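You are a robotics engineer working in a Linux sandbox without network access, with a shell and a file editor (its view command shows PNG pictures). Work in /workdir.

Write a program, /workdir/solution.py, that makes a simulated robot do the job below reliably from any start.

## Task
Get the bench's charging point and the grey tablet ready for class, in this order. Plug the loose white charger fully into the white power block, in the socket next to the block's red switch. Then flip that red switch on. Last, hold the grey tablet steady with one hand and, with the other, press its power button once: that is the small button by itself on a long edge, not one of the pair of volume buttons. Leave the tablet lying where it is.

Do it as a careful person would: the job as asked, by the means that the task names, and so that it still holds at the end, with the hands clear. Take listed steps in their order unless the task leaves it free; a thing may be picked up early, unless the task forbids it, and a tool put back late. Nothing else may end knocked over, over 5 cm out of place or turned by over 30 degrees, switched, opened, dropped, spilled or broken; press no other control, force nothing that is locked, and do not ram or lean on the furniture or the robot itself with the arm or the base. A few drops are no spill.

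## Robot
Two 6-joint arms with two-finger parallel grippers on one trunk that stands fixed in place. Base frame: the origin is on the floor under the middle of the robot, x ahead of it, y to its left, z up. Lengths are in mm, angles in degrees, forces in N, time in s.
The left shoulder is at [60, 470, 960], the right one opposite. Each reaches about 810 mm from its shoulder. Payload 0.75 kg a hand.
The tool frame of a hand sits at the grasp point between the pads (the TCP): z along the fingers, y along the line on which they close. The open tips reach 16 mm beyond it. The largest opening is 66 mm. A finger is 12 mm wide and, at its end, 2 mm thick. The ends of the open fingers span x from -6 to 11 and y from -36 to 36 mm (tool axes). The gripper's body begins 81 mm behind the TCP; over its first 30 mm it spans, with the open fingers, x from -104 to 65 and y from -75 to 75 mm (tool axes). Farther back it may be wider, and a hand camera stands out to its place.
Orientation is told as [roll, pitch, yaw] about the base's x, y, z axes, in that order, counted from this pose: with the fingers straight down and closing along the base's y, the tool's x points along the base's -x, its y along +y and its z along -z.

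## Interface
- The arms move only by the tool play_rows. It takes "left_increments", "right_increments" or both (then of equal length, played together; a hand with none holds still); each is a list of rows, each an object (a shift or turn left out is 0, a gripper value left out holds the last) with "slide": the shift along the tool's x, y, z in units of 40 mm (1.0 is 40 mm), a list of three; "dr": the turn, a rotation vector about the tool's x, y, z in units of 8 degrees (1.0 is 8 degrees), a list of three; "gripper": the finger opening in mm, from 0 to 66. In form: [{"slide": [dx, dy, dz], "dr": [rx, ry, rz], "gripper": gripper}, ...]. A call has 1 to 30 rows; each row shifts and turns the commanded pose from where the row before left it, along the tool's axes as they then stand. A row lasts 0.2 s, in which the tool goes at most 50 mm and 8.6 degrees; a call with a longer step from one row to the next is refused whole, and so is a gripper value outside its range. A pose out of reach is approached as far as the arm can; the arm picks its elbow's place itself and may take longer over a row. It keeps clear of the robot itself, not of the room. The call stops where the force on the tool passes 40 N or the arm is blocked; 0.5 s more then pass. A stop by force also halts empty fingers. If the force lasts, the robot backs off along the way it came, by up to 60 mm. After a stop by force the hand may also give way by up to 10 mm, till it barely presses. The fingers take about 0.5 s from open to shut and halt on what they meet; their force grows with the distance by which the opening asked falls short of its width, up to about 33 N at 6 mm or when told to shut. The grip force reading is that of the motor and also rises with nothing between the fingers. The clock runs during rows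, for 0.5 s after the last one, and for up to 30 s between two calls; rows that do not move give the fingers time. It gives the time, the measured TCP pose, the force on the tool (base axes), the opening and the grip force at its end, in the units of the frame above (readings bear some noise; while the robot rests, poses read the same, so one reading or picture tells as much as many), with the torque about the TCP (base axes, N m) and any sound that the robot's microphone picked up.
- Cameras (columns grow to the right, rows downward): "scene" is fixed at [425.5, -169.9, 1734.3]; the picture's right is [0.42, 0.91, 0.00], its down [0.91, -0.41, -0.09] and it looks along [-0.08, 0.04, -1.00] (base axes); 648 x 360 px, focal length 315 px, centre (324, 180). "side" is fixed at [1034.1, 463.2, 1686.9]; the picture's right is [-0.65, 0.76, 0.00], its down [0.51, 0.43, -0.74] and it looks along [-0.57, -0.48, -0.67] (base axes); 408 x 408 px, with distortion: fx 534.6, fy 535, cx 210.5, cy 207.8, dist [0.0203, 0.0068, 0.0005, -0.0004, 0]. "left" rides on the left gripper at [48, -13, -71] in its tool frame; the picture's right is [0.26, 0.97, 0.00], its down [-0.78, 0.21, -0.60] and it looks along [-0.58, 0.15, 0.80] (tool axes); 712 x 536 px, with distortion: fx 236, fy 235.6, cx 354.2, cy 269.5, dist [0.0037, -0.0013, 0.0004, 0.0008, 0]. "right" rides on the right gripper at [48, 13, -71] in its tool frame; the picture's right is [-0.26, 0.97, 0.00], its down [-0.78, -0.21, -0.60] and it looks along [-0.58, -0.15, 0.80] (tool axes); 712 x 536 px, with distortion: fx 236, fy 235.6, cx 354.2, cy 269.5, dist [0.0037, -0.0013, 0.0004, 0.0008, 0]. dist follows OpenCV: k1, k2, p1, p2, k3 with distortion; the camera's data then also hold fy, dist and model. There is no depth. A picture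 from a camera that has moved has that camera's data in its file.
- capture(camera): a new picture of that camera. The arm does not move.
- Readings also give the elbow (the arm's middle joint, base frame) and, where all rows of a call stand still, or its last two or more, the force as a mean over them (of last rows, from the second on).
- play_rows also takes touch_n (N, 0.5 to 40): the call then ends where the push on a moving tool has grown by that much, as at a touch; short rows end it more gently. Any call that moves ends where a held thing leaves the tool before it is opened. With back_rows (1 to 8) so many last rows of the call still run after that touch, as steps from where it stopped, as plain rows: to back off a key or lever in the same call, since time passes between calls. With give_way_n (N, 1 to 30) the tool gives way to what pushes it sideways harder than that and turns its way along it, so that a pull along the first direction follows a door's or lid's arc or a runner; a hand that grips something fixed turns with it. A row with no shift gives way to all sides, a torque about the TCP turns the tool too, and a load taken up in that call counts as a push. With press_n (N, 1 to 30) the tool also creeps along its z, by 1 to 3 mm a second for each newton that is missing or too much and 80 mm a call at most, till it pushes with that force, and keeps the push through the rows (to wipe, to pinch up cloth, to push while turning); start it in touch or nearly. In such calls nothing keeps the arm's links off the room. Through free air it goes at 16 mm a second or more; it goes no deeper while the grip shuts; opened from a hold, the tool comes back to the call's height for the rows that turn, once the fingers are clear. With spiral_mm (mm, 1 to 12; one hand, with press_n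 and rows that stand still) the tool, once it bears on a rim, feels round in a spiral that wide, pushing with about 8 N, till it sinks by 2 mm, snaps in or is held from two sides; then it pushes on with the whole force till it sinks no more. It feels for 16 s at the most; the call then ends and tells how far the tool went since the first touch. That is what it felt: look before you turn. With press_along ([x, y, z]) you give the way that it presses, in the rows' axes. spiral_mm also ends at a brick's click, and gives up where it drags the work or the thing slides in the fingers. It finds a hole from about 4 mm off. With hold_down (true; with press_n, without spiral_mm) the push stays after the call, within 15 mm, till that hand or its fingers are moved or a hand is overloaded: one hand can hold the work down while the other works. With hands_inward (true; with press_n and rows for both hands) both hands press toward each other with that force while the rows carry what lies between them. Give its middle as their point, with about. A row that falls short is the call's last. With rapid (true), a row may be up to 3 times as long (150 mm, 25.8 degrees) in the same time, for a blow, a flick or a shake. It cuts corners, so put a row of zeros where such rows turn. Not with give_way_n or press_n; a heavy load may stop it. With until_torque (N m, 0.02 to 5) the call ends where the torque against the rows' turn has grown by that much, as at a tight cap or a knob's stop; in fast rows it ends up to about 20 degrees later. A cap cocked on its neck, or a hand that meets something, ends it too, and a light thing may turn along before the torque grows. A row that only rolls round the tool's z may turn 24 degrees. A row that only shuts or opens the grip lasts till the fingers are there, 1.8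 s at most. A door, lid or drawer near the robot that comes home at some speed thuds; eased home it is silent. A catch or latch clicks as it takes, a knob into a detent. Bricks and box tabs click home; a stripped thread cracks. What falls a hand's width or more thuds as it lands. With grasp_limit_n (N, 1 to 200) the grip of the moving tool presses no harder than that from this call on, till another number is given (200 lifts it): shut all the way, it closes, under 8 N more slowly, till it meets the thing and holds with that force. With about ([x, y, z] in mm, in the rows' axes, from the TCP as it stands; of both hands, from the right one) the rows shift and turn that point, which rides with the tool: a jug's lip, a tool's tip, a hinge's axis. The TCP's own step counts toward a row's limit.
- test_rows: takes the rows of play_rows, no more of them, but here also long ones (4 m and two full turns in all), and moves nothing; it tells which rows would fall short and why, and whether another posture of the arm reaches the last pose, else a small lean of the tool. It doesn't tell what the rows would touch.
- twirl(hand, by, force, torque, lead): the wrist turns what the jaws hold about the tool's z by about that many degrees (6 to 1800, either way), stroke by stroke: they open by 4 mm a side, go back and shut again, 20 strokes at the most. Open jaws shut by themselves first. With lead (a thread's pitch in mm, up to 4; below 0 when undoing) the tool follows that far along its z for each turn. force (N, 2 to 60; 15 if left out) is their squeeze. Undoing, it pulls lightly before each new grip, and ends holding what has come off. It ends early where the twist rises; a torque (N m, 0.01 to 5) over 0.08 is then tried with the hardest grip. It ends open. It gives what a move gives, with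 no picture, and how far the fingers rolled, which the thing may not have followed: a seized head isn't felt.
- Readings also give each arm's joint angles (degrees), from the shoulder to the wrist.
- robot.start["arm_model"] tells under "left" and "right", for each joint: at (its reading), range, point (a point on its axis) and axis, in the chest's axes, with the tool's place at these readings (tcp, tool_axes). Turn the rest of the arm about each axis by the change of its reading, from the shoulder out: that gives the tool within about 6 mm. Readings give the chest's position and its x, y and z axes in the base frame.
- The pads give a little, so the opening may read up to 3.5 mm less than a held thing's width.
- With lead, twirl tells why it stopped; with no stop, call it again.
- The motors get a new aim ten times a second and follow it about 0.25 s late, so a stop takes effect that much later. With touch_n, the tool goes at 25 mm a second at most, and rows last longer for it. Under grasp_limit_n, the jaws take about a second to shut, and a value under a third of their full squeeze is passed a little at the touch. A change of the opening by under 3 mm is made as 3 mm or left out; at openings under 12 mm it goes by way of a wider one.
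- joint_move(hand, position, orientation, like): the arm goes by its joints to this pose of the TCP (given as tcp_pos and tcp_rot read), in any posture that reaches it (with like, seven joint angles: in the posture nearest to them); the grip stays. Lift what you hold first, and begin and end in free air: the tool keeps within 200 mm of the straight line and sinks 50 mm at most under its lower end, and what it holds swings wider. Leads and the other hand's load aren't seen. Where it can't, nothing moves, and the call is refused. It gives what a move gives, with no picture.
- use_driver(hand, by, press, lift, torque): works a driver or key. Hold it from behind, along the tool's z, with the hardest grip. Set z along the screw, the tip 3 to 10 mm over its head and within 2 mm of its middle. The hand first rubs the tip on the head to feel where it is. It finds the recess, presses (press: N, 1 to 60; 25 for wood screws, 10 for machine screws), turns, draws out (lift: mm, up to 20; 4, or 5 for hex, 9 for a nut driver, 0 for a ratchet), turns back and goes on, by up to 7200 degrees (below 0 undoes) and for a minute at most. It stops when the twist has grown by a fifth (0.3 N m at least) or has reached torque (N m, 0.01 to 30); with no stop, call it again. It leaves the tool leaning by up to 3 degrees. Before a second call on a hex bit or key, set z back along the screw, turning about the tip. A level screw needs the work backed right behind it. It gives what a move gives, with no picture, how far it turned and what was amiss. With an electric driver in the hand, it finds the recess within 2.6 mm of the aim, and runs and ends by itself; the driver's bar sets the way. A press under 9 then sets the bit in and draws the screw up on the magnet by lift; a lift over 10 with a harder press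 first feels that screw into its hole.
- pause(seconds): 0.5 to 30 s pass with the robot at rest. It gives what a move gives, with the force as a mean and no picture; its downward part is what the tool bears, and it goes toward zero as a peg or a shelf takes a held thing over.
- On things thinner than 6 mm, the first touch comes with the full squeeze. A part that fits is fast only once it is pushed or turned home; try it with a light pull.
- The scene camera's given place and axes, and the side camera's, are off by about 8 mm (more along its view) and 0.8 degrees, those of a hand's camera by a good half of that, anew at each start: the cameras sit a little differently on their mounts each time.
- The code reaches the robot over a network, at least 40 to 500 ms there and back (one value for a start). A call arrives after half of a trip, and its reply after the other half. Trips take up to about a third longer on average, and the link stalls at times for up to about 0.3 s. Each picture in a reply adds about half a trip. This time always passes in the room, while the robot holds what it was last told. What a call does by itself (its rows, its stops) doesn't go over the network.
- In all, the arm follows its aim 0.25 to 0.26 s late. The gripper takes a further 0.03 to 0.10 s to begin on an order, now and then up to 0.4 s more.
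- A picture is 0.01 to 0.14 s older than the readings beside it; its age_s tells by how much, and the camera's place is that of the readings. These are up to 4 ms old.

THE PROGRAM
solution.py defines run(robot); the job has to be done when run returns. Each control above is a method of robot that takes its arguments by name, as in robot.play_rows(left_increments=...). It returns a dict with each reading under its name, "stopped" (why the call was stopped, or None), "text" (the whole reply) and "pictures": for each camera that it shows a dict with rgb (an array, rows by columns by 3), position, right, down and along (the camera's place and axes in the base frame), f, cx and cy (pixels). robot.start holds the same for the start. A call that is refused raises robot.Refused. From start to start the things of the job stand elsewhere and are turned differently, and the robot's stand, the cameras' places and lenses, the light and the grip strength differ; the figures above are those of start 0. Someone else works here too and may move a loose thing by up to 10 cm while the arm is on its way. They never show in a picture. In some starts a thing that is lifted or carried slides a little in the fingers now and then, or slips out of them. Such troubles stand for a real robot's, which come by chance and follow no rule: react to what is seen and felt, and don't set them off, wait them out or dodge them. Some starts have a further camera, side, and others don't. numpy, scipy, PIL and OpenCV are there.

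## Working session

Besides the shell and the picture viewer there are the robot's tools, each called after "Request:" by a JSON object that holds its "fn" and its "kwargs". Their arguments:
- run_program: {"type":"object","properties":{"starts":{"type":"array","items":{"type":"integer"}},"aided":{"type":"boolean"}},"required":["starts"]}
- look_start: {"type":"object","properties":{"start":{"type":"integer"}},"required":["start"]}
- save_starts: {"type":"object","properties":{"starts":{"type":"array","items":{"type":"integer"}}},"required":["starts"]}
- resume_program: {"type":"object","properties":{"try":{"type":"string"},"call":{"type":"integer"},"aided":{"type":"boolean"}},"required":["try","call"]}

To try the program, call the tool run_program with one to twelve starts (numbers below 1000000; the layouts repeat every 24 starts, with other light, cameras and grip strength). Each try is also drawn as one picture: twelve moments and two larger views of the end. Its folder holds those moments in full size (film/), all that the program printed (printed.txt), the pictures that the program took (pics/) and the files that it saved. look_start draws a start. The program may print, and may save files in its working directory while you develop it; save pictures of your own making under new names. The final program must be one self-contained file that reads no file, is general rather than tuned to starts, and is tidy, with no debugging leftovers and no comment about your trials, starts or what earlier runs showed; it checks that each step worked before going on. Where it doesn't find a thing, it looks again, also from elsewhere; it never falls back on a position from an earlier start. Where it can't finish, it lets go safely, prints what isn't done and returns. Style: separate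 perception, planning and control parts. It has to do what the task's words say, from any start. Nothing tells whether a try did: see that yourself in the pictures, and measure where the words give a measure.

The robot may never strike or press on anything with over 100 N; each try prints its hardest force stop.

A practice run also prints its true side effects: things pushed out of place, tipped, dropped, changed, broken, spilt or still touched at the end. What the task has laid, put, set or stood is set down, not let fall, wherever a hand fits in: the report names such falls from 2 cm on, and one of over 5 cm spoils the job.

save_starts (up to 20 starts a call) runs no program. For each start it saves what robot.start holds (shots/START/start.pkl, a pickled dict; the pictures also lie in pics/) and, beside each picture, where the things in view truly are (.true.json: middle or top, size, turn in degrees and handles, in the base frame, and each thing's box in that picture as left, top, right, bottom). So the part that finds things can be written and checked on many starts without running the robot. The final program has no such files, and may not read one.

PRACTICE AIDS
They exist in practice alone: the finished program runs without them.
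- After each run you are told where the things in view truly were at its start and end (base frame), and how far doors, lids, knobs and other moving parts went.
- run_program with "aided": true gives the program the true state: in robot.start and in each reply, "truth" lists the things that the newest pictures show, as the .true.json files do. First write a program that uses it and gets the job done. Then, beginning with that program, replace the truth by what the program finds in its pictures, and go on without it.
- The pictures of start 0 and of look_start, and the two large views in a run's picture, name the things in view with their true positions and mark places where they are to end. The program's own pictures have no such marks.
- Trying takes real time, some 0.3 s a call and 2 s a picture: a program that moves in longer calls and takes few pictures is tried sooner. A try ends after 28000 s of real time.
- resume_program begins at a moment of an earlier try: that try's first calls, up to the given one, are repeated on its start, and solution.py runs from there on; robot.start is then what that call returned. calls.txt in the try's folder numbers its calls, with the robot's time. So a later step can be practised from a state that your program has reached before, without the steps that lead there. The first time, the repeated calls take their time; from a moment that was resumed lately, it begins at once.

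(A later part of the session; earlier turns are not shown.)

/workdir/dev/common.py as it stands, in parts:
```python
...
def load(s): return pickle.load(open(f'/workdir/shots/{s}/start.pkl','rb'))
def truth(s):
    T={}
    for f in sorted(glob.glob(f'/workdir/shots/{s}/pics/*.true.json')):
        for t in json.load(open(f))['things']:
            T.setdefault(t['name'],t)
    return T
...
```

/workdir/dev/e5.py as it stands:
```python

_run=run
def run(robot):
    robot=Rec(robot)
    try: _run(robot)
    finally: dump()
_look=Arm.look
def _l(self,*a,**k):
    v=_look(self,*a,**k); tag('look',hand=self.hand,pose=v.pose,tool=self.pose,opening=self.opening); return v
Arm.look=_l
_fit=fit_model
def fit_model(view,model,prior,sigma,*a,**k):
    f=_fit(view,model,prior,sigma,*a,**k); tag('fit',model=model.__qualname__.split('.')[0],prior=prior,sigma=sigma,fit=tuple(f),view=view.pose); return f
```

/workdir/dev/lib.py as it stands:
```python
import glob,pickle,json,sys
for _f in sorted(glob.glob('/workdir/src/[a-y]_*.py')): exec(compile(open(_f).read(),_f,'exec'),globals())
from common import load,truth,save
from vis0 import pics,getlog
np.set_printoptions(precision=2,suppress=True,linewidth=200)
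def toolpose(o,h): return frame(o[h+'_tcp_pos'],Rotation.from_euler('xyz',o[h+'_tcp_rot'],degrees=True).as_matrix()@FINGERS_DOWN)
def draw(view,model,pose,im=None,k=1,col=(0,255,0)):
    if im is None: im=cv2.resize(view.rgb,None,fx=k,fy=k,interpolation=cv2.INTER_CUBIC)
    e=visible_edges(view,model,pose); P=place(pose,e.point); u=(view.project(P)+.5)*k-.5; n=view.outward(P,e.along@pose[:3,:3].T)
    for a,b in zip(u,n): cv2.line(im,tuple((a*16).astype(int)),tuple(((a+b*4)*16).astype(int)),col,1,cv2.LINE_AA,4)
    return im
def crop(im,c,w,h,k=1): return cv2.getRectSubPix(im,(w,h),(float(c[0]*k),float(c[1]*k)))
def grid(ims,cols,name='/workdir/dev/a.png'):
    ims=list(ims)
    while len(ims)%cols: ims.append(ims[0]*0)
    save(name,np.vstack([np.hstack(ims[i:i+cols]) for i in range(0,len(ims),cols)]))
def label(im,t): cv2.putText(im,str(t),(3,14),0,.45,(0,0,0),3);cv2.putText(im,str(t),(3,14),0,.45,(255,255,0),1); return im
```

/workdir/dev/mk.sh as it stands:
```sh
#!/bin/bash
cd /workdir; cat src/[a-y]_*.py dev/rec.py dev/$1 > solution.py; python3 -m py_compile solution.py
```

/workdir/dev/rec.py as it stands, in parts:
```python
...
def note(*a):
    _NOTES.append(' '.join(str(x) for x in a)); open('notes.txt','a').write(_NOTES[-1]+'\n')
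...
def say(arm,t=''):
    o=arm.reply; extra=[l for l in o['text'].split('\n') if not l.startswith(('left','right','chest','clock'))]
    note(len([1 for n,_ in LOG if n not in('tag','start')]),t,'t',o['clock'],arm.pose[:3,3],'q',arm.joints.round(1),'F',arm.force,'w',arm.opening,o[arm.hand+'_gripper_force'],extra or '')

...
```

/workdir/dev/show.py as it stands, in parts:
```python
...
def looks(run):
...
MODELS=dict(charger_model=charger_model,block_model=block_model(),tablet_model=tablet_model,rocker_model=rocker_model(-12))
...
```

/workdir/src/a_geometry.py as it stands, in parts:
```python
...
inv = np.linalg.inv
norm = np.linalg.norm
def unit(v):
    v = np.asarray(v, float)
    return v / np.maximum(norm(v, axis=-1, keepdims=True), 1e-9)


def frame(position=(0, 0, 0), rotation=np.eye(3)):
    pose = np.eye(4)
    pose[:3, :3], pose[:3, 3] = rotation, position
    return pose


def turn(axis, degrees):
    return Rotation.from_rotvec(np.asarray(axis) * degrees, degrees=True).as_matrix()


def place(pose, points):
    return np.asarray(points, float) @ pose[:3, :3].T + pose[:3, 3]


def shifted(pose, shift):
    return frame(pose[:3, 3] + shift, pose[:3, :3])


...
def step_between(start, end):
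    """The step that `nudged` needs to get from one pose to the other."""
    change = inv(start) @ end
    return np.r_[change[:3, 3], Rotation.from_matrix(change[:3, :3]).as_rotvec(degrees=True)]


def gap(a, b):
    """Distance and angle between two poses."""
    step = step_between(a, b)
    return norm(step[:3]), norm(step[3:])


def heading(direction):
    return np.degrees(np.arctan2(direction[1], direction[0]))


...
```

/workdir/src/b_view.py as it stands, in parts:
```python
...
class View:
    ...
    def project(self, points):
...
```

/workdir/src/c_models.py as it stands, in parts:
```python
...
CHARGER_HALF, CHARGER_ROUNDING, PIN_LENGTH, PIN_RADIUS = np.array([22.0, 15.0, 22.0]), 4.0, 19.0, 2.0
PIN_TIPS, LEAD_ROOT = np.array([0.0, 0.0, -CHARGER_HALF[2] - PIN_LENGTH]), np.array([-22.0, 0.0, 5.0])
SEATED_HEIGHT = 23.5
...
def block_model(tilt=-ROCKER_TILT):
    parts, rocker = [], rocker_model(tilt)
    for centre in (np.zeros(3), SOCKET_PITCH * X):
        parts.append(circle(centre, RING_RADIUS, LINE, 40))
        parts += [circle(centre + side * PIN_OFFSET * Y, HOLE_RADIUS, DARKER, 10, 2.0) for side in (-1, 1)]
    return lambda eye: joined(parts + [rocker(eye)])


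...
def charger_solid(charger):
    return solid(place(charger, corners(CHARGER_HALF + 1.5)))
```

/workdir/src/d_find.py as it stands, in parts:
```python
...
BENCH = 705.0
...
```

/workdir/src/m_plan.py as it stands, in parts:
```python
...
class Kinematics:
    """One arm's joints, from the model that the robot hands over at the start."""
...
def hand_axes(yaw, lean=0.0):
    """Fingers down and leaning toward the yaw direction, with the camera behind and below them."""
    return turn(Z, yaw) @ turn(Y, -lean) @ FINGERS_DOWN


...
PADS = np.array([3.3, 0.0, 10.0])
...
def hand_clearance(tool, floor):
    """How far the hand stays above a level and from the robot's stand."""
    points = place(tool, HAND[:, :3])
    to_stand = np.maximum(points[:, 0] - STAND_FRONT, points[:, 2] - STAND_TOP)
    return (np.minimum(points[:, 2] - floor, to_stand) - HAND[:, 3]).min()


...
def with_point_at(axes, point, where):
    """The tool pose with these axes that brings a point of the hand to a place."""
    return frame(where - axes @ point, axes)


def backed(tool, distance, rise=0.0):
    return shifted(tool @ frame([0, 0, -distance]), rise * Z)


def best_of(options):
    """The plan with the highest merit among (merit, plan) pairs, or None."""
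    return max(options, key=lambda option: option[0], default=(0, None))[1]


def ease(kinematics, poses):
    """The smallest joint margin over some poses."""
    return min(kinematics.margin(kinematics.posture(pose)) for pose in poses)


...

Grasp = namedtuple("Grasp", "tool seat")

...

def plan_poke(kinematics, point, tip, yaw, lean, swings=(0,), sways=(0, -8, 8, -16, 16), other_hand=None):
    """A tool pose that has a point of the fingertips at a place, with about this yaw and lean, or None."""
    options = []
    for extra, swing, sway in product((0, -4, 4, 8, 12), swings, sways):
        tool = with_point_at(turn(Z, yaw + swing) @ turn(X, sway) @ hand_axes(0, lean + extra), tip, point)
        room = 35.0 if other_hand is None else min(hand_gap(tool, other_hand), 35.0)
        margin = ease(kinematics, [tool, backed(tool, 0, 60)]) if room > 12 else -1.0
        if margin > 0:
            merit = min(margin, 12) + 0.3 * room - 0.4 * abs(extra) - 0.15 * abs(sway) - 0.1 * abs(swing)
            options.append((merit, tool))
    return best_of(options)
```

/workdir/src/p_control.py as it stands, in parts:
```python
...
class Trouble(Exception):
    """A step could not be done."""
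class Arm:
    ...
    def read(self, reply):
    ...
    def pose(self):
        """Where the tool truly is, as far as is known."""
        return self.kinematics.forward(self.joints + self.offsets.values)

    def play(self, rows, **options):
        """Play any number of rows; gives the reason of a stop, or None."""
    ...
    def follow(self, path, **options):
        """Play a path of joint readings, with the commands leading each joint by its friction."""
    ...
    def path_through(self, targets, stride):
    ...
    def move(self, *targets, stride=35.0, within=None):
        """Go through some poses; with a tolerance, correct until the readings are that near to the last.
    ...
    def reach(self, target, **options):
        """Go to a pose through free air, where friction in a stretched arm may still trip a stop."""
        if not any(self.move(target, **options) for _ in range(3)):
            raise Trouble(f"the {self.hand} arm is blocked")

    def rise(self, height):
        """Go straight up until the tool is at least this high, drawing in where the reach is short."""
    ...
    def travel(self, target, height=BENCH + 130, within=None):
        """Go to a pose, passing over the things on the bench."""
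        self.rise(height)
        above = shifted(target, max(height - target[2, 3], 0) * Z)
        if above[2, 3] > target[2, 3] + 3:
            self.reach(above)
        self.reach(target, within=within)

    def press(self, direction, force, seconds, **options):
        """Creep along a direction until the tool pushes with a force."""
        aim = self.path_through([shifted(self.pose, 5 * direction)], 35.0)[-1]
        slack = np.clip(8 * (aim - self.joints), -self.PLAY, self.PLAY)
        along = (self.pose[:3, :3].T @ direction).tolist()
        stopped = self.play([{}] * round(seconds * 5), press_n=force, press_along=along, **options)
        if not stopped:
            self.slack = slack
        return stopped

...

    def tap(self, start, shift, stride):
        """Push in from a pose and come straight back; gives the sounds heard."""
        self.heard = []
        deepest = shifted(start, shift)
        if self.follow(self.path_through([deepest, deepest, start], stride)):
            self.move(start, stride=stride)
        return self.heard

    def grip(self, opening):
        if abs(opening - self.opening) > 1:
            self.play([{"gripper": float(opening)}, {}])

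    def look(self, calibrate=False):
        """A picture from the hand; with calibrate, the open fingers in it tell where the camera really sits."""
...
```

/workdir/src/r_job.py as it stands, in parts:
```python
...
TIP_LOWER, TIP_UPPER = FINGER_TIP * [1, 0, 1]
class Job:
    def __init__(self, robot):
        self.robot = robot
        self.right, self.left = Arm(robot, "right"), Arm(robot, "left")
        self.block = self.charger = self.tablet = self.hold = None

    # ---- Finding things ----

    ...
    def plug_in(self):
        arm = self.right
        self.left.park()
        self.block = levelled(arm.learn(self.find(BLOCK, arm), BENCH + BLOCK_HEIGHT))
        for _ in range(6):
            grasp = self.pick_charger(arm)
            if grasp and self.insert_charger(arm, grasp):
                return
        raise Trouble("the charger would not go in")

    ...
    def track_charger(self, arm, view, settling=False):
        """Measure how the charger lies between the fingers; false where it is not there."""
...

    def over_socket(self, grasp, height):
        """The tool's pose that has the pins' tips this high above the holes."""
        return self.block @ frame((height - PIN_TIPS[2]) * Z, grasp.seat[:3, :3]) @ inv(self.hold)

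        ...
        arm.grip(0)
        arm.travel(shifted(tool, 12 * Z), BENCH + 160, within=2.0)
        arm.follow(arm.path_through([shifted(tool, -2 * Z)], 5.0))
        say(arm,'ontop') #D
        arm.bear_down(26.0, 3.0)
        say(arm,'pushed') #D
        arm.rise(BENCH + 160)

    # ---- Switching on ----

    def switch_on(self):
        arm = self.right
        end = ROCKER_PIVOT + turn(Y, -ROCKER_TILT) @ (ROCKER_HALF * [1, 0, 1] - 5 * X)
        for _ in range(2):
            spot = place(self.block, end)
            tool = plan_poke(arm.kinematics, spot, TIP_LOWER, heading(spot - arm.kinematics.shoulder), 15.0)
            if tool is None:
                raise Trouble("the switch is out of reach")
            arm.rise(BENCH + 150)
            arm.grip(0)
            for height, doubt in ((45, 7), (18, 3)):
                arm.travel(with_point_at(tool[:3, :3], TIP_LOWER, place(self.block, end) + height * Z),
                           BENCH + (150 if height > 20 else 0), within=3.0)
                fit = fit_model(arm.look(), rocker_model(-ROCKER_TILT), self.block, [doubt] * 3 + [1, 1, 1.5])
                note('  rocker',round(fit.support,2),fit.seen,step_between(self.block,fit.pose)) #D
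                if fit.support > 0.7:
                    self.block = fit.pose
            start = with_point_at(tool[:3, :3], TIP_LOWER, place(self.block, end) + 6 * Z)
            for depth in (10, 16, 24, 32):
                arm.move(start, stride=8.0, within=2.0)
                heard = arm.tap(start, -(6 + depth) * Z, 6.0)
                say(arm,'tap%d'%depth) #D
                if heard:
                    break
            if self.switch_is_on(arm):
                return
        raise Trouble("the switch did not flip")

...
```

```bash
cd /workdir; python3 - <<'E'
import re
def sub(f,a,b):
    s=open(f).read(); assert s.count(a)==1,(f,a,s.count(a)); open(f,'w').write(s.replace(a,b))
P='src/p_control.py'; M='src/m_plan.py'; J='src/r_job.py'
s=open(P).read()
a=s.index('    def press(self'); b=s.index('    def tap(self')
s=s[:a]+'''    def press(self, direction, force, seconds, shift=np.zeros(3), **options):
        """Creep along a direction until the tool pushes with a force; the first second also shifts it."""
        aim = self.path_through([shifted(self.pose, 5 * direction)], 35.0)[-1]
        slack = np.clip(8 * (aim - self.joints), -self.PLAY, self.PLAY)
        axes = self.pose[:3, :3]
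        rows = [{"slide": (shift @ axes / 200).tolist()}] * 5 + [{}] * round(seconds * 5 - 5)
        stopped = self.play(rows, press_n=force, press_along=(direction @ axes).tolist(), **options)
        if not stopped:
            self.slack = slack
        return stopped

    def bear_down(self, force, seconds, **options):
        """Push down on what the tool touches.

        It is mostly the shoulder that gives, so the command has to swing about it, or the tool would skid outward.
        """
        lever = self.pose[:3, 3] - self.kinematics.shoulder
        return self.press(unit(np.cross(np.cross(Z, lever), lever)), force, seconds, **options)

    def ease_off(self):
        self.bear_down(1.0, 2.4)

    def push_until_snap(self, point, where):
        """Push down with a point of the hand, keeping it over a place and then rocking it a little."""
        outward = unit((where - self.kinematics.shoulder) * [1, 1, 0])
        for force, rock in ((12, 0), (20, 0), (22, 0), (22, -3), (22, 3), (22, 0)):
            home = "snap" in self.heard
            drift = (where + (0 if home else rock) * outward - place(self.pose, point)) * [1, 1, 0]
            stopped = self.bear_down(force, 2.4, shift=np.clip(drift, -6, 6))
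            say(self,'push%d drift %s'%(force,(place(self.pose, point)-where)*[1,1,0])) #D
            if stopped:
                return
            if home:
                break
        self.ease_off()

'''+s[b:]
open(P,'w').write(s)

s=open(M).read()
a=s.index('Grasp = namedtuple'); b=s.index('def plan_poke')
s=s[:a]+'''Grasp = namedtuple("Grasp", "tool yaw")


def entry_pose(block, yaw, sway):
    """The charger with its pins' tips at the holes, leaning toward the switch's end of the block."""
    return block @ frame(rotation=turn(Y, -sway) @ turn(Z, yaw)) @ frame(-PIN_TIPS)


def plan_sway(kinematics, block, yaw, tool, least=0.0):
    """The least lean of the held charger with which the arm has reach to spare at the socket, or None."""
    for sway in np.arange(least, 10.1, 1.0):
        entry = entry_pose(block, yaw, sway) @ tool
        if ease(kinematics, [shifted(entry, -13 * Z), shifted(entry, 35 * Z)]) > 4.5:
            return sway
    return None


def plan_grasp(kinematics, charger, block):
    """How to take the charger (the tool's pose on it) and its yaw in the socket, or None."""
    options = []
    for side, lean in product((180, 0), range(10, 50, 5)):
        tool = with_point_at(hand_axes(side, lean), PADS, -4 * Z)
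        pick = charger @ tool
        clearance = min(hand_clearance(pose, BENCH) for pose in (pick, backed(pick, 65, 15)))
        margin = ease(kinematics, [pick, backed(pick, 65, 15), backed(pick, 0, 70)])
        for yaw in (-90, 90) if clearance > 8 and margin > 0 else ():
            sway = plan_sway(kinematics, block, yaw, tool)
            if sway is not None:
                merit = min(margin, 8) + 0.3 * min(clearance, 20) - 0.2 * abs(lean - 40) - sway + 4 * (side == 180)
                options.append((merit, Grasp(tool, yaw)))
    return best_of(options)


'''+s[b:]
open(M,'w').write(s)

s=open(J).read()
a=s.index('    def over_socket'); b=s.index('    # ---- Switching on')
s=s[:a]+'''    def over_socket(self, arm, yaw, height):
        """The tool's pose that has the held charger's pins this high above the holes."""
        self.sway = plan_sway(arm.kinematics, self.block, yaw, inv(self.hold), self.sway)
        if self.sway is None:
            raise Trouble("the socket is out of reach")
        return shifted(entry_pose(self.block, yaw, self.sway) @ inv(self.hold), height * self.block[:3, 2])

    def sight_socket(self, arm, yaw, doubt):
        """Measure the held charger and the block in one picture; gives the pins' tips and the twist."""
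        view = arm.look()
        if not self.track_charger(arm, view):
            raise Trouble("the charger slipped out")
        charger = arm.pose @ self.hold
        view.blockers.append(charger_solid(charger))
        fit = fit_model(view, block_model(), self.block, doubt)
        if fit.support > 0.55:
            self.block = fit.pose
        note('  socket',round(fit.support,2),fit.seen,place(inv(self.block) @ charger, PIN_TIPS),step_between(entry_pose(self.block, yaw, self.sway), charger)[3:],self.sway,arm.joints[1:3]) #D
        return place(inv(self.block) @ charger, PIN_TIPS), gap(entry_pose(self.block, yaw, self.sway), charger)[1]

    def insert_charger(self, arm, yaw):
        """Carry the held charger to the socket and push it home; false where it has to be taken anew."""
        arm.move(shifted(arm.pose, 25 * Z), stride=12.0)
        if not self.track_charger(arm, arm.look(), settling=True):
            return False
        self.sway = 0.0
        above = self.over_socket(arm, yaw, 38)
        arm.rise(above[2, 3])
        arm.reach(above, stride=25.0, within=8.0)
        say(arm,'over') #D
        self.sight_socket(arm, yaw, [8, 8, 8, 2, 2, 3])
        arm.heard = []
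        for _ in range(4):
            arm.move(self.over_socket(arm, yaw, 14), stride=8.0, within=3.0)
            for _ in range(6):
                tips, twist = self.sight_socket(arm, yaw, [2.5, 2.5, 2.5, 1, 1, 1])
                if norm(tips[:2]) < 1.0 and tips[2] < 8 and twist < 1.8:
                    break
                arm.move(self.over_socket(arm, yaw, 5), stride=8.0, within=1.2)
            arm.follow(arm.path_through([self.over_socket(arm, yaw, -4)], 3.0))
            say(arm,'down') #D
            arm.press(-self.block[:3, 2], 12.0, 2.0, spiral_mm=4.0)
            say(arm,'press') #D
            tips, twist = self.sight_socket(arm, yaw, [2.5, 2.5, 2.5, 1, 1, 1])
            note(self.robot.truth.get('charger')) #D
            if "snap" in arm.heard or (tips[2] < -5 and norm(tips[:2]) < 4):
                break
        else:
            raise Trouble("the pins did not find the holes")
        if self.sway == 0:
            arm.push_until_snap(self.hold[:3, 3], self.block[:3, 3])
        arm.grip(arm.OPEN)
        arm.move(backed(arm.pose, 45, 10), stride=12.0)
        seat = frame(SEATED_HEIGHT * Z, turn(Z, yaw))
        for pushes in range(4):
            proud = self.charger_stands_proud(arm, seat)
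            if "snap" in arm.heard or (pushes >= 3 and proud < 0.0):
                return True
            viewpoint = arm.pose
            self.push_home(arm, proud)
            arm.grip(arm.OPEN)
            arm.travel(viewpoint, BENCH + 160)
        raise Trouble("the charger did not go fully in")

    def charger_stands_proud(self, arm, seat):
        """How far the charger in the socket is from being fully in."""
        view = arm.look()
        charger = fit_model(view, charger_model, self.block @ shifted(seat, 2 * Z), [2, 2, 4, 3, 2, 1])
        view.blockers.append(charger_solid(charger.pose))
        block = fit_model(view, block_model(), self.block, [2.5, 2.5, 2.5, 1, 1, 1])
        if block.support > 0.55:
            self.block = block.pose
        note('  proud',round(charger.support,2),round(block.support,2),step_between(self.block@seat,charger.pose),self.robot.truth.get('charger')) #D
        return place(inv(self.block), charger.pose[:3, 3])[2] - SEATED_HEIGHT

    def push_home(self, arm, proud):
        """Push the charger down from its top with the shut fingertips."""
        top = place(self.block, (SEATED_HEIGHT + CHARGER_HALF[2] + max(proud, 0)) * Z)
        tool = plan_poke(arm.kinematics, top, TIP_LOWER, heading(top - arm.kinematics.shoulder), 25.0)
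        arm.rise(BENCH + 160)
        arm.grip(0)
        arm.travel(shifted(tool, 12 * Z), BENCH + 160, within=2.0)
        arm.follow(arm.path_through([shifted(tool, -2 * Z)], 5.0))
        say(arm,'ontop') #D
        arm.push_until_snap(TIP_LOWER, place(arm.pose, TIP_LOWER))
        arm.rise(BENCH + 160)

'''+s[b:]
s=s.replace("self.insert_charger(arm, grasp):","self.insert_charger(arm, grasp.yaw):").replace("        self.block = self.charger = self.tablet = self.hold = None\n","        self.block = self.charger = self.tablet = self.hold = None\n        self.sway = 0.0\n")
s=s.replace("for depth in (10, 16, 24, 32):","for depth in (13, 19, 26, 34):")
open(J,'w').write(s)
sub(P,"self.path_through([deepest, deepest, start], stride)","self.path_through([deepest] * (1 + dwell) + [start], stride)")
sub(P,"def tap(self, start, shift, stride):","def tap(self, start, shift, stride, dwell=1):")
sub(J,"arm.tap(start, -(6 + depth) * Z, 6.0)","arm.tap(start, -(6 + depth) * Z, 6.0, dwell=3)")
E
cd dev; cat > t26.py <<'E'
from lib import *
import time
st=load(10); k=Kinematics(st,'right')
for s in range(24):
    T=truth(s); c=T['charger']; sw=np.array(T['power block switch']['centre'])
    ch=frame([*c['centre'][:2],746],turn(Z,c['yaw'])); b=frame([sw[0]+80+3,sw[1]-5,756])
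    t=time.time(); g=plan_grasp(k,ch,b)
    print(s,b[:2,3],g and (round(heading(-g.tool[:3,0])),round(np.degrees(np.arccos(-g.tool[2,2]))),g.yaw,plan_sway(k,b,g.yaw,g.tool),round(ease(k,[ch@g.tool]),1)),round(time.time()-t,1))
E
python3 t26.py; ./mk.sh e5.py
```

```text
0 [ 630. -285.] (180, 40, -90, np.float64(0.0), np.float64(30.2)) 1.0
1 [ 630. -285.] (0, 25, 90, np.float64(0.0), np.float64(12.4)) 0.7
2 [ 630. -285.] (0, 40, 90, np.float64(0.0), np.float64(32.5)) 1.2
3 [ 580. -235.] (180, 15, -90, np.float64(0.0), np.float64(7.2)) 0.5
4 [ 580. -285.] (0, 40, 90, np.float64(0.0), np.float64(25.1)) 0.2
5 [ 630. -235.] (180, 40, -90, np.float64(0.0), np.float64(8.4)) 2.3
6 [ 580. -235.] (0, 40, 90, np.float64(0.0), np.float64(29.9)) 0.9
7 [ 630. -235.] (180, 40, -90, np.float64(0.0), np.float64(17.0)) 2.4
8 [ 630. -235.] (180, 40, -90, np.float64(0.0), np.float64(24.5)) 1.8
9 [ 580. -235.] (0, 35, 90, np.float64(0.0), np.float64(4.1)) 0.4
10 [ 630. -185.] (0, 40, 90, np.float64(2.0), np.float64(12.8)) 2.7
11 [ 630. -185.] (180, 40, -90, np.float64(2.0), np.float64(14.5)) 2.8
12 [ 630. -185.] (0, 45, 90, np.float64(2.0), np.float64(10.7)) 2.5
13 [ 580. -235.] (0, 25, 90, np.float64(0.0), np.float64(10.0)) 0.6
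14 [ 630. -235.] (0, 35, 90, np.float64(0.0), np.float64(9.8)) 1.6
15 [ 630. -285.] (180, 40, -90, np.float64(0.0), np.float64(26.7)) 1.0
16 [ 630. -285.] (180, 40, -90, np.float64(0.0), np.float64(15.6)) 1.9
17 [ 630. -235.] (180, 40, -90, np.float64(0.0), np.float64(13.1)) 3.5
18 [ 580. -235.] (180, 40, -90, np.float64(0.0), np.float64(12.1)) 0.9
19 [ 630. -235.] (0, 25, 90, np.float64(0.0), np.float64(6.7)) 0.9
20 [ 630. -285.] (180, 40, -90, np.float64(0.0), np.float64(24.9)) 2.3
21 [ 630. -235.] (180, 40, -90, np.float64(0.0), np.float64(22.8)) 2.2
22 [ 630. -235.] (180, 40, -90, np.float64(0.0), np.float64(8.1)) 1.7
23 [ 630. -185.] (0, 40, 90, np.float64(2.0), np.float64(29.0)) 3.5
```

Request:
{"fn": "run_program", "kwargs": {"starts": [1,10,12,19], "aided": true}}

```text
start 1: the program ran to its end; ended at 302 s after 151 calls; force stops 0; side effects: none; picture: runs/027_start1/film.png
truly, at the start (base frame, mm): charger middle [296.0, -56.0, 736.0], turned -150.0 degrees; desk socket middle [627.0, -285.0, 746.0], turned -90.0 degrees; power block switch middle [547.0, -280.0, 748.0], turned to -12.0 degrees (shut -12.0, open 12.0); tablet middle [340.0, 70.0, 710.0], turned 90.0 degrees; grey tablet power button middle [418.0, 2.0, 712.0], slid to -0.0 (shut 0.0, open 0.0); charging plug middle [465.0, 51.0, 708.0], turned 0.0 degrees; charging lead middle [501.0, -76.0, 711.0]; spray bottle trigger middle [780.0, 13.0, 930.0], turned to -0.0 degrees (shut 0.0, open 20.0)
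truly, at the end (base frame, mm): charger middle [627.0, -283.0, 772.0], turned 90.0 degrees; desk socket middle [627.0, -285.0, 746.0], turned -90.0 degrees; power block switch middle [547.0, -280.0, 748.0], turned to 11.9 degrees (shut -12.0, open 12.0); tablet middle [341.0, 68.0, 710.0], turned 90.0 degrees; grey tablet power button middle [419.0, 0.0, 712.0], slid to -0.0 (shut 0.0, open 0.0); tablet middle [510.0, 565.0, 710.0], turned 176.0 degrees; charging lead middle [571.0, -139.0, 719.0]
truly, parts that move: power block switch turns from -12 (shut) to 12 (open) degrees: -12 at the start, -12 to 11.9 on the way, 11.9 at the end; grey tablet power button slides from 0 (shut) to 0 (open) mm: -0 at the start, -0 to -0 on the way, -0 at the end; spray bottle trigger turns from 0 (shut) to 20 (open) degrees: -0 at the start, -0 to -0 on the way, -0 at the end; grey tablet volume up button slides from 0 (shut) to 0 (open) mm: -0 at the start, -0 to -0 on the way, -0 at the end; grey tablet volume down button slides from 0 (shut) to 0 (open) mm: -0 at the start, -0 to -0 on the way, -0 at the end

start 10: the program ran to its end; ended at 195 s after 128 calls; force stops 1, the hardest at 40 N; side effects: none; picture: runs/027_start10/film.png
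truly, at the start (base frame, mm): charger middle [367.0, 49.0, 736.0], turned 112.0 degrees; desk socket middle [627.0, -185.0, 746.0], turned -90.0 degrees; power block switch middle [547.0, -180.0, 748.0], turned to -12.0 degrees (shut -12.0, open 12.0); tablet middle [340.0, 170.0, 710.0], turned 90.0 degrees; grey tablet power button middle [418.0, 102.0, 712.0], slid to -0.0 (shut 0.0, open 0.0); charging plug middle [465.0, 151.0, 708.0], turned 0.0 degrees; charging lead middle [539.0, 4.0, 711.0]
truly, at the end (base frame, mm): charger middle [627.0, -184.0, 771.0], turned 90.0 degrees; desk socket middle [627.0, -185.0, 746.0], turned -90.0 degrees; power block switch middle [547.0, -180.0, 748.0], turned to 11.9 degrees (shut -12.0, open 12.0); tablet middle [342.0, 169.0, 710.0], turned 91.0 degrees; charging plug middle [465.0, 151.0, 708.0], turned 0.0 degrees
truly, parts that move: power block switch turns from -12 (shut) to 12 (open) degrees: -12 at the start, -12 to 11.9 on the way, 11.9 at the end; grey tablet power button slides from 0 (shut) to 0 (open) mm: -0 at the start, -0 to -0 on the way, -0 at the end; spray bottle trigger turns from 0 (shut) to 20 (open) degrees: -0 at the start, -0 to -0 on the way, -0 at the end; grey tablet volume down button slides from 0 (shut) to 0 (open) mm: -0 at the start, -0 to -0 on the way, -0 at the end; grey tablet volume up button slides from 0 (shut) to 0 (open) mm: -0 at the start, -0 to -0 on the way, -0 at the end

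start 12: the program crashed; ended at 173 s after 104 calls; force stops 0; side effects: charger is still touched; picture: runs/027_start12/film.png
truly, at the start (base frame, mm): charger middle [320.0, 6.0, 736.0], turned 78.0 degrees; desk socket middle [627.0, -185.0, 746.0], turned -90.0 degrees; power block switch middle [547.0, -180.0, 748.0], turned to -12.0 degrees (shut -12.0, open 12.0); tablet middle [340.0, 170.0, 710.0], turned 90.0 degrees; charging plug middle [465.0, 151.0, 708.0], turned 0.0 degrees; charging lead middle [484.0, -35.0, 710.0]
truly, at the end (base frame, mm): charger middle [632.0, -190.0, 788.0], turned 89.0 degrees; desk socket middle [627.0, -185.0, 746.0], turned -90.0 degrees; power block switch middle [547.0, -180.0, 748.0], turned to -12.0 degrees (shut -12.0, open 12.0); tablet middle [340.0, 170.0, 710.0], turned 90.0 degrees; charging lead middle [563.0, -33.0, 722.0]; spray bottle trigger middle [780.0, 113.0, 930.0], turned to -0.0 degrees (shut 0.0, open 20.0); spray bottle middle [780.0, 150.0, 840.0], turned 90.0 degrees; charging plug middle [465.0, 151.0, 708.0], turned 1.0 degrees; grey tablet volume up button middle [284.0, 102.0, 712.0], slid to -0.0 (shut 0.0, open 0.0); tablet middle [510.0, 665.0, 710.0], turned 176.0 degrees
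truly, parts that move: power block switch turns from -12 (shut) to 12 (open) degrees: -12 at the start, -12 to -12 on the way, -12 at the end; spray bottle trigger turns from 0 (shut) to 20 (open) degrees: -0 at the start, -0 to -0 on the way, -0 at the end; grey tablet volume down button slides from 0 (shut) to 0 (open) mm: -0 at the start, -0 to -0 on the way, -0 at the end; grey tablet volume up button slides from 0 (shut) to 0 (open) mm: -0 at the start, -0 to -0 on the way, -0 at the end; grey tablet power button slides from 0 (shut) to 0 (open) mm: -0 at the start, -0 to -0 on the way, -0 at the end
Traceback (most recent call last):
  File "solution.py", line 1368, in run
    try: _run(robot)
         ~~~~^^^^^^^
  File "solution.py", line 1332, in run
    job.plug_in()
    ~~~~~~~~~~~^^
  File "solution.py", line 1044, in plug_in
    if grasp and self.insert_charger(arm, grasp.yaw):
                 ~~~~~~~~~~~~~~~~~~~^^^^^^^^^^^^^^^^
  File "solution.py", line 1139, in insert_charger
    raise Trouble("the pins did not find the holes")
<run_path>.Trouble: the pins did not find the holes

start 19: the program crashed; ended at 230 s after 127 calls; force stops 2, the hardest at 40 N; side effects: none; picture: runs/027_start19/film.png
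truly, at the start (base frame, mm): charger middle [350.0, -57.0, 737.0], turned 53.0 degrees; desk socket middle [627.0, -235.0, 746.0], turned -90.0 degrees; power block switch middle [547.0, -230.0, 748.0], turned to -12.0 degrees (shut -12.0, open 12.0); tablet middle [340.0, 120.0, 710.0], turned 90.0 degrees; grey tablet power button middle [418.0, 52.0, 712.0], slid to -0.0 (shut 0.0, open 0.0); charging plug middle [465.0, 101.0, 708.0], turned 0.0 degrees; charging lead middle [490.0, -88.0, 711.0]; spray bottle trigger middle [780.0, 63.0, 930.0], turned to -0.0 degrees (shut 0.0, open 20.0)
truly, at the end (base frame, mm): charger middle [627.0, -233.0, 772.0], turned 90.0 degrees; desk socket middle [627.0, -235.0, 746.0], turned -90.0 degrees; power block switch middle [547.0, -230.0, 748.0], turned to -12.0 degrees (shut -12.0, open 12.0); tablet middle [340.0, 120.0, 710.0], turned 90.0 degrees; charging lead middle [570.0, -89.0, 720.0]; spray bottle trigger middle [780.0, 63.0, 930.0], turned to -0.0 degrees (shut 0.0, open 20.0); tablet middle [510.0, 615.0, 710.0], turned 176.0 degrees; spray bottle middle [780.0, 100.0, 840.0], turned 90.0 degrees; charging plug middle [465.0, 101.0, 708.0], turned 1.0 degrees
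truly, parts that move: power block switch turns from -12 (shut) to 12 (open) degrees: -12 at the start, -12 to -12 on the way, -12 at the end; grey tablet power button slides from 0 (shut) to 0 (open) mm: -0 at the start, -0 to -0 on the way, -0 at the end; spray bottle trigger turns from 0 (shut) to 20 (open) degrees: -0 at the start, -0 to -0 on the way, -0 at the end; grey tablet volume down button slides from 0 (shut) to 0 (open) mm: -0 at the start, -0 to -0 on the way, -0 at the end; grey tablet volume up button slides from 0 (shut) to 0 (open) mm: -0 at the start, -0 to -0 on the way, -0 at the end
Traceback (most recent call last):
  File "solution.py", line 1368, in run
    try: _run(robot)
         ~~~~^^^^^^^
  File "solution.py", line 1332, in run
    job.plug_in()
    ~~~~~~~~~~~^^
  File "solution.py", line 1044, in plug_in
    if grasp and self.insert_charger(arm, grasp.yaw):
                 ~~~~~~~~~~~~~~~~~~~^^^^^^^^^^^^^^^^
  File "solution.py", line 1153, in insert_charger
    raise Trouble("the charger did not go fully in")
<run_path>.Trouble: the charger did not go fully in
```

```bash
cd /workdir; cat > dev/brief.sh <<'E'
#!/bin/bash
# brief.sh run-prefix pattern
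for d in /workdir/runs/$1*; do echo "== $(basename $d)"; grep -E "$2" $d/notes.txt | sed -E "s/'name': 'charger', //; s/'size': \[[^]]*\], //; s/np.float64//g; s/ q \[[^]]*\]//; s/  +/ /g; s/'stops so far[^']*',? ?//; s/; the commanded pose is now the measured one//; s/\(the readings are from after the stop\)//; s/stopped in row [0-9]+ \([a-z]+ hand\): //" | cut -c1-${3:-190}; done
E
chmod +x dev/brief.sh; dev/brief.sh 027 'grasp|press |push|proud|tap|lit|switch|^\{'
```

```text
== 027_start1
grasp ((-0.0), (24.99999999999999)) [298.43 -56.13 745.13] -149.20980895831545 0.9643798078099887 [ 0. -0.01 -0.04 0.09 -0.22 -0.03]
40 press t 80.5 [ 632.37 -294.04 804.77] F [26.7 3.9 11.9] w 29.0 28.2 ['the right tool went since the first touch: [-2.2, -9.0, -0.2]']
{'centre': [631.0, -295.0, 788.0], 'yaw': 90.0, 'tilt': 1, 'foot_top_z': [756.0, 819.0]}
67 press t 127.3 [ 628.56 -282.33 792.96] F [11.7 2.1 2.7] w 29.0 27.9 ['the right tool went since the first touch: [-3.7, 2.0, -11.7]', 'it sank and bears again, or is held from two sides']
{'centre': [627.0, -284.0, 776.0], 'yaw': 90.0, 'tilt': 1, 'foot_top_z': [744.0, 808.0]}
69 push12 drift [-0.75 2.35 0. ] t 131.8 [ 627.67 -282.96 791.67] F [15.3 2.7 16.5] w 29.0 28.0 
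70 push20 drift [-0.3 2.62 0. ] t 135.1 [ 627.98 -282.78 788.58] F [10.1 2. 22.4] w 29.2 27.6 
71 push22 drift [-0.33 2.66 0. ] t 138.4 [ 627.88 -282.78 788.19] F [ 7.1 3.3 25.9] w 29.2 28.2 
72 push22 drift [-0.89 2.92 0. ] t 141.7 [ 627.19 -282.6 788.2 ] F [16.5 6.7 26.9] w 29.2 27.8 
73 push22 drift [-0.7 2.94 0. ] t 145.0 [ 627.39 -282.6 788.19] F [-13.4 2.2 29.1] w 29.2 28.0 
74 push22 drift [-0.6 2.85 0. ] t 148.3 [ 627.49 -282.7 788.1 ] F [-14.6 2.8 27. ] w 29.2 27.9 
 proud 0.81 0.92 [ 1.1 0.49 2.82 0.34 0.06 -0.44] {'centre': [627.0, -285.0, 775.0], 'yaw': 90.0, 'tilt': 1, 'foot_top_z': [743.0, 807.0]}
87 push12 drift [ 3.63 0.46 -0. ] t 173.2 [ 633.37 -284.33 824.16] F [ 8. 2.5 15.6] w 0.0 21.1 
88 push20 drift [ 3.84 0.64 -0. ] t 176.5 [ 632.96 -284.35 823.98] F [ 9.1 4.1 23.3] w 0.0 21.5 
89 push22 drift [ 2.05 1.06 -0. ] t 179.8 [ 630.76 -284.06 821.29] F [12.7 3.6 27.7] w 0.0 20.9 
90 push22 drift [ 0.01 0.79 -0. ] t 183.1 [ 628.36 -284.48 820.5 ] F [17.1 6.2 28.7] w 0.0 21.9 ['heard: snap']
91 push22 drift [ 0.23 0.73 -0. ] t 186.4 [ 628.46 -284.58 820.41] F [16.7 7.2 29.5] w 0.0 21.0 
 proud 0.76 0.93 [ 2.23 -0.22 0.06 0.88 0.33 -0.25] {'centre': [627.0, -283.0, 772.0], 'yaw': 90.0, 'tilt': 4, 'foot_top_z': [739.0, 805.0]}
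110 tap13 t 218.3 [ 560.49 -280.06 787.53] F [ 7.6 3.8 -6.6] w 0.0 20.7 ['heard: click']
 switch 0.89 0.4 0.746997290535977 11.9
142 tap2 t 283.7 [420.59 -17.7 725.39] F [14.8 16. -9. ] w 0.0 20.1 ['heard: click']
lit True
== 027_start10
grasp ((-0.0), (39.99999999999999)) [368.53 50.73 744.28] 113.42142183413787 0.9595527028044065 [ 0. -0.05 -0.08 0.2 -0.23 0.02]
43 press t 63.1 [ 628.05 -183.16 789.27] F [13.2 3.2 1.2] w 29.0 32.4 ['the right tool went since the first touch: [1.3, 1.9, -6.8]', 'the force on the tool passed its limit at 40 N ']
{'centre': [627.0, -183.0, 775.0], 'yaw': 90.0, 'tilt': 3, 'foot_top_z': [742.0, 808.0]}
 proud 0.67 0.92 [ 2.76 0.04 3.51 -0.82 -0.75 0.54] {'centre': [627.0, -183.0, 775.0], 'yaw': 90.0, 'tilt': 3, 'foot_top_z': [742.0, 808.0]}
55 push12 drift [ 3.51 -0.02 -0. ] t 80.1 [ 635.44 -183.62 825.35] F [12.8 6.4 14.2] w 0.0 25.5 []
56 push20 drift [ 2.86 1.3 -0. ] t 83.0 [ 634.21 -182.68 823.57] F [11.6 5.3 23.6] w 0.0 25.2 []
57 push22 drift [ 2.42 -2.97 -0. ] t 86.0 [ 633.5 -187.06 821.47] F [12.5 4.6 27.3] w 0.0 25.4 ['heard: snap', ]
58 push22 drift [ 2.13 -3. -0. ] t 89.0 [ 633.09 -187.15 821.37] F [15.7 4.6 29.1] w 0.0 25.7 []
 proud 0.77 0.84 [ 3.81 -0.27 -1.35 -1.02 0.48 0.16] {'centre': [627.0, -184.0, 771.0], 'yaw': 90.0, 'tilt': 0, 'foot_top_z': [739.0, 802.0]}
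79 tap13 t 116.3 [ 560.87 -181.95 783.45] F [ 4.5 2.5 -8.1] w 0.0 25.9 ['heard: click', ]
 switch 0.88 0.4666666666666667 0.7368421052631579 11.9
114 tap2 t 172.7 [415.27 80.85 724.47] F [14.4 21.6 -9.1] w 0.0 25.8 []
116 tap4 t 175.8 [416.47 79.55 724.67] F [ 14.5 21. -10.4] w 0.0 25.8 []
119 tap6 t 180.2 [415.77 80.15 724.77] F [ 14.6 21.7 -10.2] w 0.0 25.5 ['heard: click', ]
lit True
== 027_start12
grasp ((-0.0), (29.999999999999993)) [315.17 12.78 743.22] 77.01362809572035 0.9290307573974133 [ 0. -0.06 -0.03 0.89 0.81 0.22]
38 press t 65.8 [ 619.27 -175.92 790.95] F [-25. -8.1 -0.7] w 29.0 27.1 ['the right tool went since the first touch: [-3.4, 3.4, -11.8]', 'it sank and bears again, or is held from two sides'
{'centre': [625.0, -184.0, 776.0], 'yaw': 89.0, 'tilt': 4, 'foot_top_z': [743.0, 809.0]}
62 press t 104.1 [ 627.11 -178.53 802.32] F [-17.5 -5.9 9.4] w 29.0 27.2 ['the right tool went since the first touch: [1.0, -2.2, -0.2]']
{'centre': [632.0, -187.0, 788.0], 'yaw': 89.0, 'tilt': 4, 'foot_top_z': [755.0, 821.0]}
83 press t 137.4 [ 619.44 -173.59 791.09] F [-20.7 -7.2 0. ] w 29.0 27.0 ['the right tool went since the first touch: [-3.4, 4.1, -11.8]', 'it sank and bears again, or is held from two sides
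{'centre': [625.0, -183.0, 776.0], 'yaw': 90.0, 'tilt': 6, 'foot_top_z': [742.0, 811.0]}
103 press t 173.0 [ 627.07 -180.94 802.25] F [24.7 7.2 12. ] w 29.0 26.6 ['the right tool went since the first touch: [1.4, -2.8, -0.3]']
{'centre': [632.0, -190.0, 788.0], 'yaw': 89.0, 'tilt': 5, 'foot_top_z': [754.0, 821.0]}
== 027_start19
grasp ((-0.0), (20.00000000000001)) [349.9 -61.8 745.03] 54.91117745222411 0.9004128865897656 [ 0. -0.04 0.01 -1.77 0.96 -0.2 ]
39 press t 50.5 [ 627.27 -242.51 800.09] F [15.9 4.1 1.5] w 29.1 28.8 ['the right tool went since the first touch: [0.6, 0.7, -6.1]', 'the force on the tool passed its limit at 40 N ']
{'centre': [627.0, -234.0, 776.0], 'yaw': 90.0, 'tilt': 0, 'foot_top_z': [744.0, 808.0]}
41 push12 drift [-0.44 2.49 0. ] t 54.2 [ 627.38 -243.16 798.98] F [15.5 2.7 15.8] w 29.1 28.7 []
42 push20 drift [-0.45 2.48 0. ] t 57.2 [ 627.19 -243.31 797.64] F [ 8.3 1.1 23. ] w 29.1 29.1 []
43 push22 drift [-0.17 3.46 0. ] t 60.2 [ 627.31 -242.47 794.5 ] F [15.6 4.7 22.7] w 29.4 28.8 []
44 push22 drift [-0.7 3.52 0. ] t 63.2 [ 626.49 -242.55 794.16] F [19.3 7. 26.3] w 29.4 29.4 []
45 push22 drift [-0.71 3.6 0. ] t 66.2 [ 626.47 -242.52 794.05] F [-6.7 2.6 29. ] w 29.4 29.3 []
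46 push22 drift [-0.54 3.47 0. ] t 69.2 [ 626.65 -242.71 793.94] F [-2.9 5. 28.1] w 29.4 28.6 []
 proud 0.63 0.84 [ 2.25 0.02 0.96 1.4 0.29 -1.18] {'centre': [628.0, -233.0, 772.0], 'yaw': 90.0, 'tilt': 4, 'foot_top_z': [739.0, 805.0]}
58 push12 drift [ 2.66 1. -0. ] t 89.0 [ 632.05 -240.66 823.29] F [ 8.3 2.8 16.5] w 0.0 22.9 []
59 push20 drift [ 3.13 0.53 -0. ] t 92.0 [ 631.99 -241.37 822.89] F [10.6 2.8 23.8] w 0.0 22.8 []
60 push22 drift [ 3.16 0.46 -0. ] t 95.0 [ 631.65 -241.57 822.84] F [13.7 3.4 27.2] w 0.0 22.7 []
61 push22 drift [ 0.8 0.77 -0. ] t 98.0 [ 628.88 -241.49 822.55] F [19.2 5.6 29.1] w 0.0 22.8 []
62 push22 drift [ 0.83 0.79 -0. ] t 101.0 [ 628.88 -241.47 822.55] F [ 6.2 2.2 28.8] w 0.0 22.6 []
63 push22 drift [ 0.86 0.72 -0. ] t 104.0 [ 628.88 -241.55 822.54] F [15.3 6. 29. ] w 0.0 23.0 []
 proud 0.66 0.84 [ 2.59 -0.51 0.6 -3.44 0.03 0.04] {'centre': [627.0, -233.0, 772.0], 'yaw': 90.0, 'tilt': 4, 'foot_top_z': [739.0, 805.0]}
76 push12 drift [ 3.48 0.02 -0. ] t 126.3 [ 630.48 -243.49 823.35] F [12.1 3.7 15.8] w 0.0 22.1 []
77 push20 drift [ 3.81 -0.15 -0. ] t 129.3 [ 630.25 -243.82 823.17] F [ 9.5 1.6 23.3] w 0.0 22.7 []
78 push22 drift [ 3.88 -0.23 -0. ] t 132.3 [ 629.9 -244.09 823. ] F [14.5 2.1 27.9] w 0.0 22.6 []
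79 push22 drift [ 1.76 -0.08 -0. ] t 135.3 [ 627.35 -244.13 822.83] F [23.5 5.6 27.3] w 0.0 22.7 []
80 push22 drift [ 1.81 -0.09 -0. ] t 138.3 [ 627.36 -244.13 822.74] F [12.2 0.5 30.1] w 0.0 22.7 []
81 push22 drift [ 1.76 -0.13 -0. ] t 141.3 [ 627.26 -244.19 822.73] F [22.1 3.9 29.6] w 0.0 23.1 []
 proud 0.67 0.81 [ 2.15 2.01 1.71 2.4 1.3 -1.24] {'centre': [627.0, -233.0, 772.0], 'yaw': 90.0, 'tilt': 4, 'foot_top_z': [739.0, 805.0]}
97 push12 drift [ 3.97 -0.83 -0. ] t 165.9 [ 633.03 -242.63 823.58] F [10.9 4. 16.5] w 0.0 22.6 []
98 push20 drift [ 5.06 -1.14 -0. ] t 168.8 [ 633.48 -243.13 823.19] F [12.8 2.6 24.5] w 0.0 22.4 []
99 push22 drift [ 4.02 -1.07 -0. ] t 171.8 [ 632.05 -243.21 822.94] F [15. 1.2 27.7] w 0.0 22.6 []
100 push22 drift [ 1.51 -0.74 -0. ] t 174.8 [ 629.11 -243.05 822.78] F [24.8 5.6 27. ] w 0.0 22.9 []
101 push22 drift [ 1.67 -0.75 -0. ] t 177.8 [ 629.22 -243.04 822.68] F [ 8.6 -1.4 31.2] w 0.0 22.8 []
102 push22 drift [ 1.6 -0.73 -0. ] t 180.8 [ 629.13 -243.03 822.68] F [19.1 1.8 29.7] w 0.0 22.9 []
 proud 0.64 0.83 [ 2.82 0.18 0.77 -0.71 0.44 0.7 ] {'centre': [627.0, -233.0, 772.0], 'yaw': 90.0, 'tilt': 4, 'foot_top_z': [739.0, 805.0]}
116 push12 drift [ 2.33 0.34 -0. ] t 204.0 [ 631.17 -242.48 823.62] F [ 8. 2.3 16.1] w 0.0 22.4 []
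117 push20 drift [ 4.21 -0.55 -0. ] t 207.1 [ 632.52 -243.53 823.15] F [11.4 2.5 24.8] w 0.0 21.9 []
118 push22 drift [ 3.81 -0.86 -0. ] t 210.1 [ 631.69 -244. 823.09] F [16. 2.7 27.9] w 0.0 21.6 []
119 push22 drift [ 1.15 -0.42 -0. ] t 213.1 [ 628.64 -243.75 822.62] F [21.2 4.6 28.7] w 0.0 21.9 []
120 push22 drift [ 1.2 -0.43 -0. ] t 216.1 [ 628.65 -243.74 822.52] F [ 7.2 -1.1 30.7] w 0.0 22.0 []
121 push22 drift [ 1.22 -0.5 -0. ] t 219.1 [ 628.65 -243.82 822.52] F [12.9 0.3 30.7] w 0.0 22.0 []
```

```bash
cd /workdir/dev; cat > zoom.py <<'E'
"""zoom.py [-f] run:i,j,k ... crops round the socket"""
from show import *
ims=[]; args=sys.argv[1:]; F='-f' in args; args=[a for a in args if a!='-f']
for a in args:
    run,idx=a.split(':'); LK=looks(run)
    for i in map(int,idx.split(',')):
        l=LK[i]; best={}
        for f in l['fits']:
            if f['model'] in MODELS and (f['model'] not in best or f['fit'][1]>best[f['model']]['fit'][1]): best[f['model']]=f
        b=best.get('charger_model') or list(best.values())[0]
        c=l['view'].project(place(b['fit'][0],[0,0,-12.])); k=2.2
        im=cv2.resize(l['view'].rgb,None,fx=k,fy=k,interpolation=cv2.INTER_CUBIC)
        if F:
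            for f in best.values(): draw(l['view'],MODELS[f['model']],f['fit'][0],im,k=k)
        ims.append(label(crop(im,c,440,440,k),f"{run} {i} {[(m[:4],round(f['fit'][1],2)) for m,f in best.items()]}"))
grid(ims,3)
E
python3 show.py 027_start19 | grep -n "66\|65" | tail -6;  python3 show.py 027_start1 | sed -n 20,30p; dev=1; grep -E "socket|hold |press|down" ../runs/027_start12/notes.txt | head -30 | cut -c1-150
```

```text
4:3 right 66.1 [('char', 0.82)]
5:4 right 66.1 [('char', 0.85)]
13:12 right 66.1 [('char', 0.63), ('bloc', 0.84)]
14:13 right 65.5 [('char', 0.66), ('bloc', 0.84)]
15:14 right 66.1 [('char', 0.67), ('bloc', 0.81)]
16:15 right 65.8 [('char', 0.64), ('bloc', 0.83)]
19 right 66.0 [('char', 0.81), ('bloc', 0.92)]
20 right 66.0 [('char', 0.76), ('bloc', 0.93)]
21 right 0.0 [('rock', 1.0)]
22 right 0.0 [('rock', 1.0)]
23 right 65.6 [('bloc', 0.89), ('bloc', 0.89), ('rock', 0.4), ('rock', 0.75)]
24 right 65.6 [('tabl', 0.93)]
25 right 65.6 [('tabl', 0.9), ('fing', 0.93)]
26 left 66.0 [('tabl', 1.0)]
27 left 66.0 [('tabl', 1.0)]
28 right 65.6 [('toge', 1.0), ('butt', 1.0)]
29 right 65.6 [('toge', 0.99), ('butt', 1.0)]
  hold 0.75 0.79 [-0.64 -0.67  0.06 -0.04 -0.85 -0.69]
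  hold 0.75 0.75 [-1.15  0.32  0.28  0.5  -0.13  0.15]
  hold 0.77 0.77 [-0.27  0.06  0.02  0.01  0.18  0.01]
  socket 0.89 124 [-3.53  1.35 31.56] [ 0.36 -0.58  0.45] 1.0 [62.29 35.09]
  hold 0.67 0.69 [ 0.01 -0.01  0.09  0.02 -0.29  0.03]
  socket 0.74 111 [ 0.94  0.96 17.59] [-0.37 -0.52 -0.05] 2.0 [62.1  38.14]
  hold 0.71 0.75 [ 1.11 -0.29 -0.26  0.04 -0.32  0.06]
  socket 0.92 109 [1.23 1.15 5.51] [-0.16 -0.02  0.26] 2.0 [63.2 38. ]
  hold 0.68 0.69 [ 0.22 -0.05 -0.07 -0.06 -0.11  0.04]
  socket 0.89 108 [0.45 0.41 4.92] [-0.13  0.12 -0.1 ] 2.0 [62.72 39.02]
37 down t 50.9 [ 621.18 -180.23  802.87] q [ 19.2  62.8  40.2  27.8  66.5 -80.8] F [-1.7 -0.5  4.4] w 29.1 27.1 
38 press t 65.8 [ 619.27 -175.92  790.95] q [ 19.5  61.4  46.1  30.2  60.4 -83.7] F [-25.   -8.1  -0.7] w 29.0 27.1 ['the right tool went since the fi
  hold 0.64 0.66 [-0.44  0.18  0.03  0.21 -0.24 -0.16]
  socket 0.85 99 [  0.13   4.94 -13.3 ] [-1.77 -2.17 -1.26] 2.0 [61.36 46.12]
  hold 0.68 0.69 [-0.42 -0.09 -0.37 -0.36  0.24 -0.11]
  socket 0.79 110 [ 0.26 -0.5  14.41] [-0.53  0.22  0.12] 2.0 [61.75 39.02]
  hold 0.67 0.68 [ 0.8  -0.23  0.38 -0.25 -0.05  0.16]
  socket 0.92 105 [-1.5   0.19  3.22] [ 0.21 -0.04 -0.04] 2.0 [63.   38.84]
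  hold 0.68 0.7 [ 0.13  0.01 -0.12 -0.14 -0.24  0.13]
  socket 0.9 102 [-2.24 -0.26  1.06] [ 0.35 -0.22  0.33] 2.0 [63.23 38.72]
  hold 0.7 0.7 [-0.06 -0.    0.04 -0.16 -0.13  0.04]
  socket 0.89 110 [ 2.09 -0.86  9.15] [-0.6  -0.02 -0.35] 2.0 [62.65 38.2 ]
  hold 0.69 0.66 [ 0.01  0.02 -0.13 -0.03 -0.4  -0.03]
  socket 0.88 108 [-0.09  0.34  4.9 ] [-0.17 -0.08 -0.1 ] 2.0 [63.37 37.46]
61 down t 86.4 [ 622.77 -178.16  802.52] q [ 19.6  64.6  36.3  26.2  68.9 -78.8] F [-27.  -10.    4.5] w 29.0 27.7 
62 press t 104.1 [ 627.11 -178.53  802.32] q [ 19.2  63.   40.3  28.3  64.6 -80.7] F [-17.5  -5.9   9.4] w 29.0 27.2 ['the right tool went since the f
  hold 0.69 0.63 [ 0.03 -0.1  -0.09 -0.2  -0.05 -0.01]
  socket 0.94 104 [ 8.26  2.03 -1.92] [-2.4  -1.96 -1.22] 2.0 [62.98 40.3 ]
  hold 0.69 0.72 [-0.22  0.12  0.18 -0.13 -0.28 -0.18]
  socket 0.81 110 [ 1.23  0.97 14.66] [-0.22 -0.22 -0.05] 2.0 [64.3  33.61]
```

```bash
cd /workdir/dev; python3 zoom.py 027_start19:11,12,14 027_start1:19,20,23
```

```text
(no output)
```

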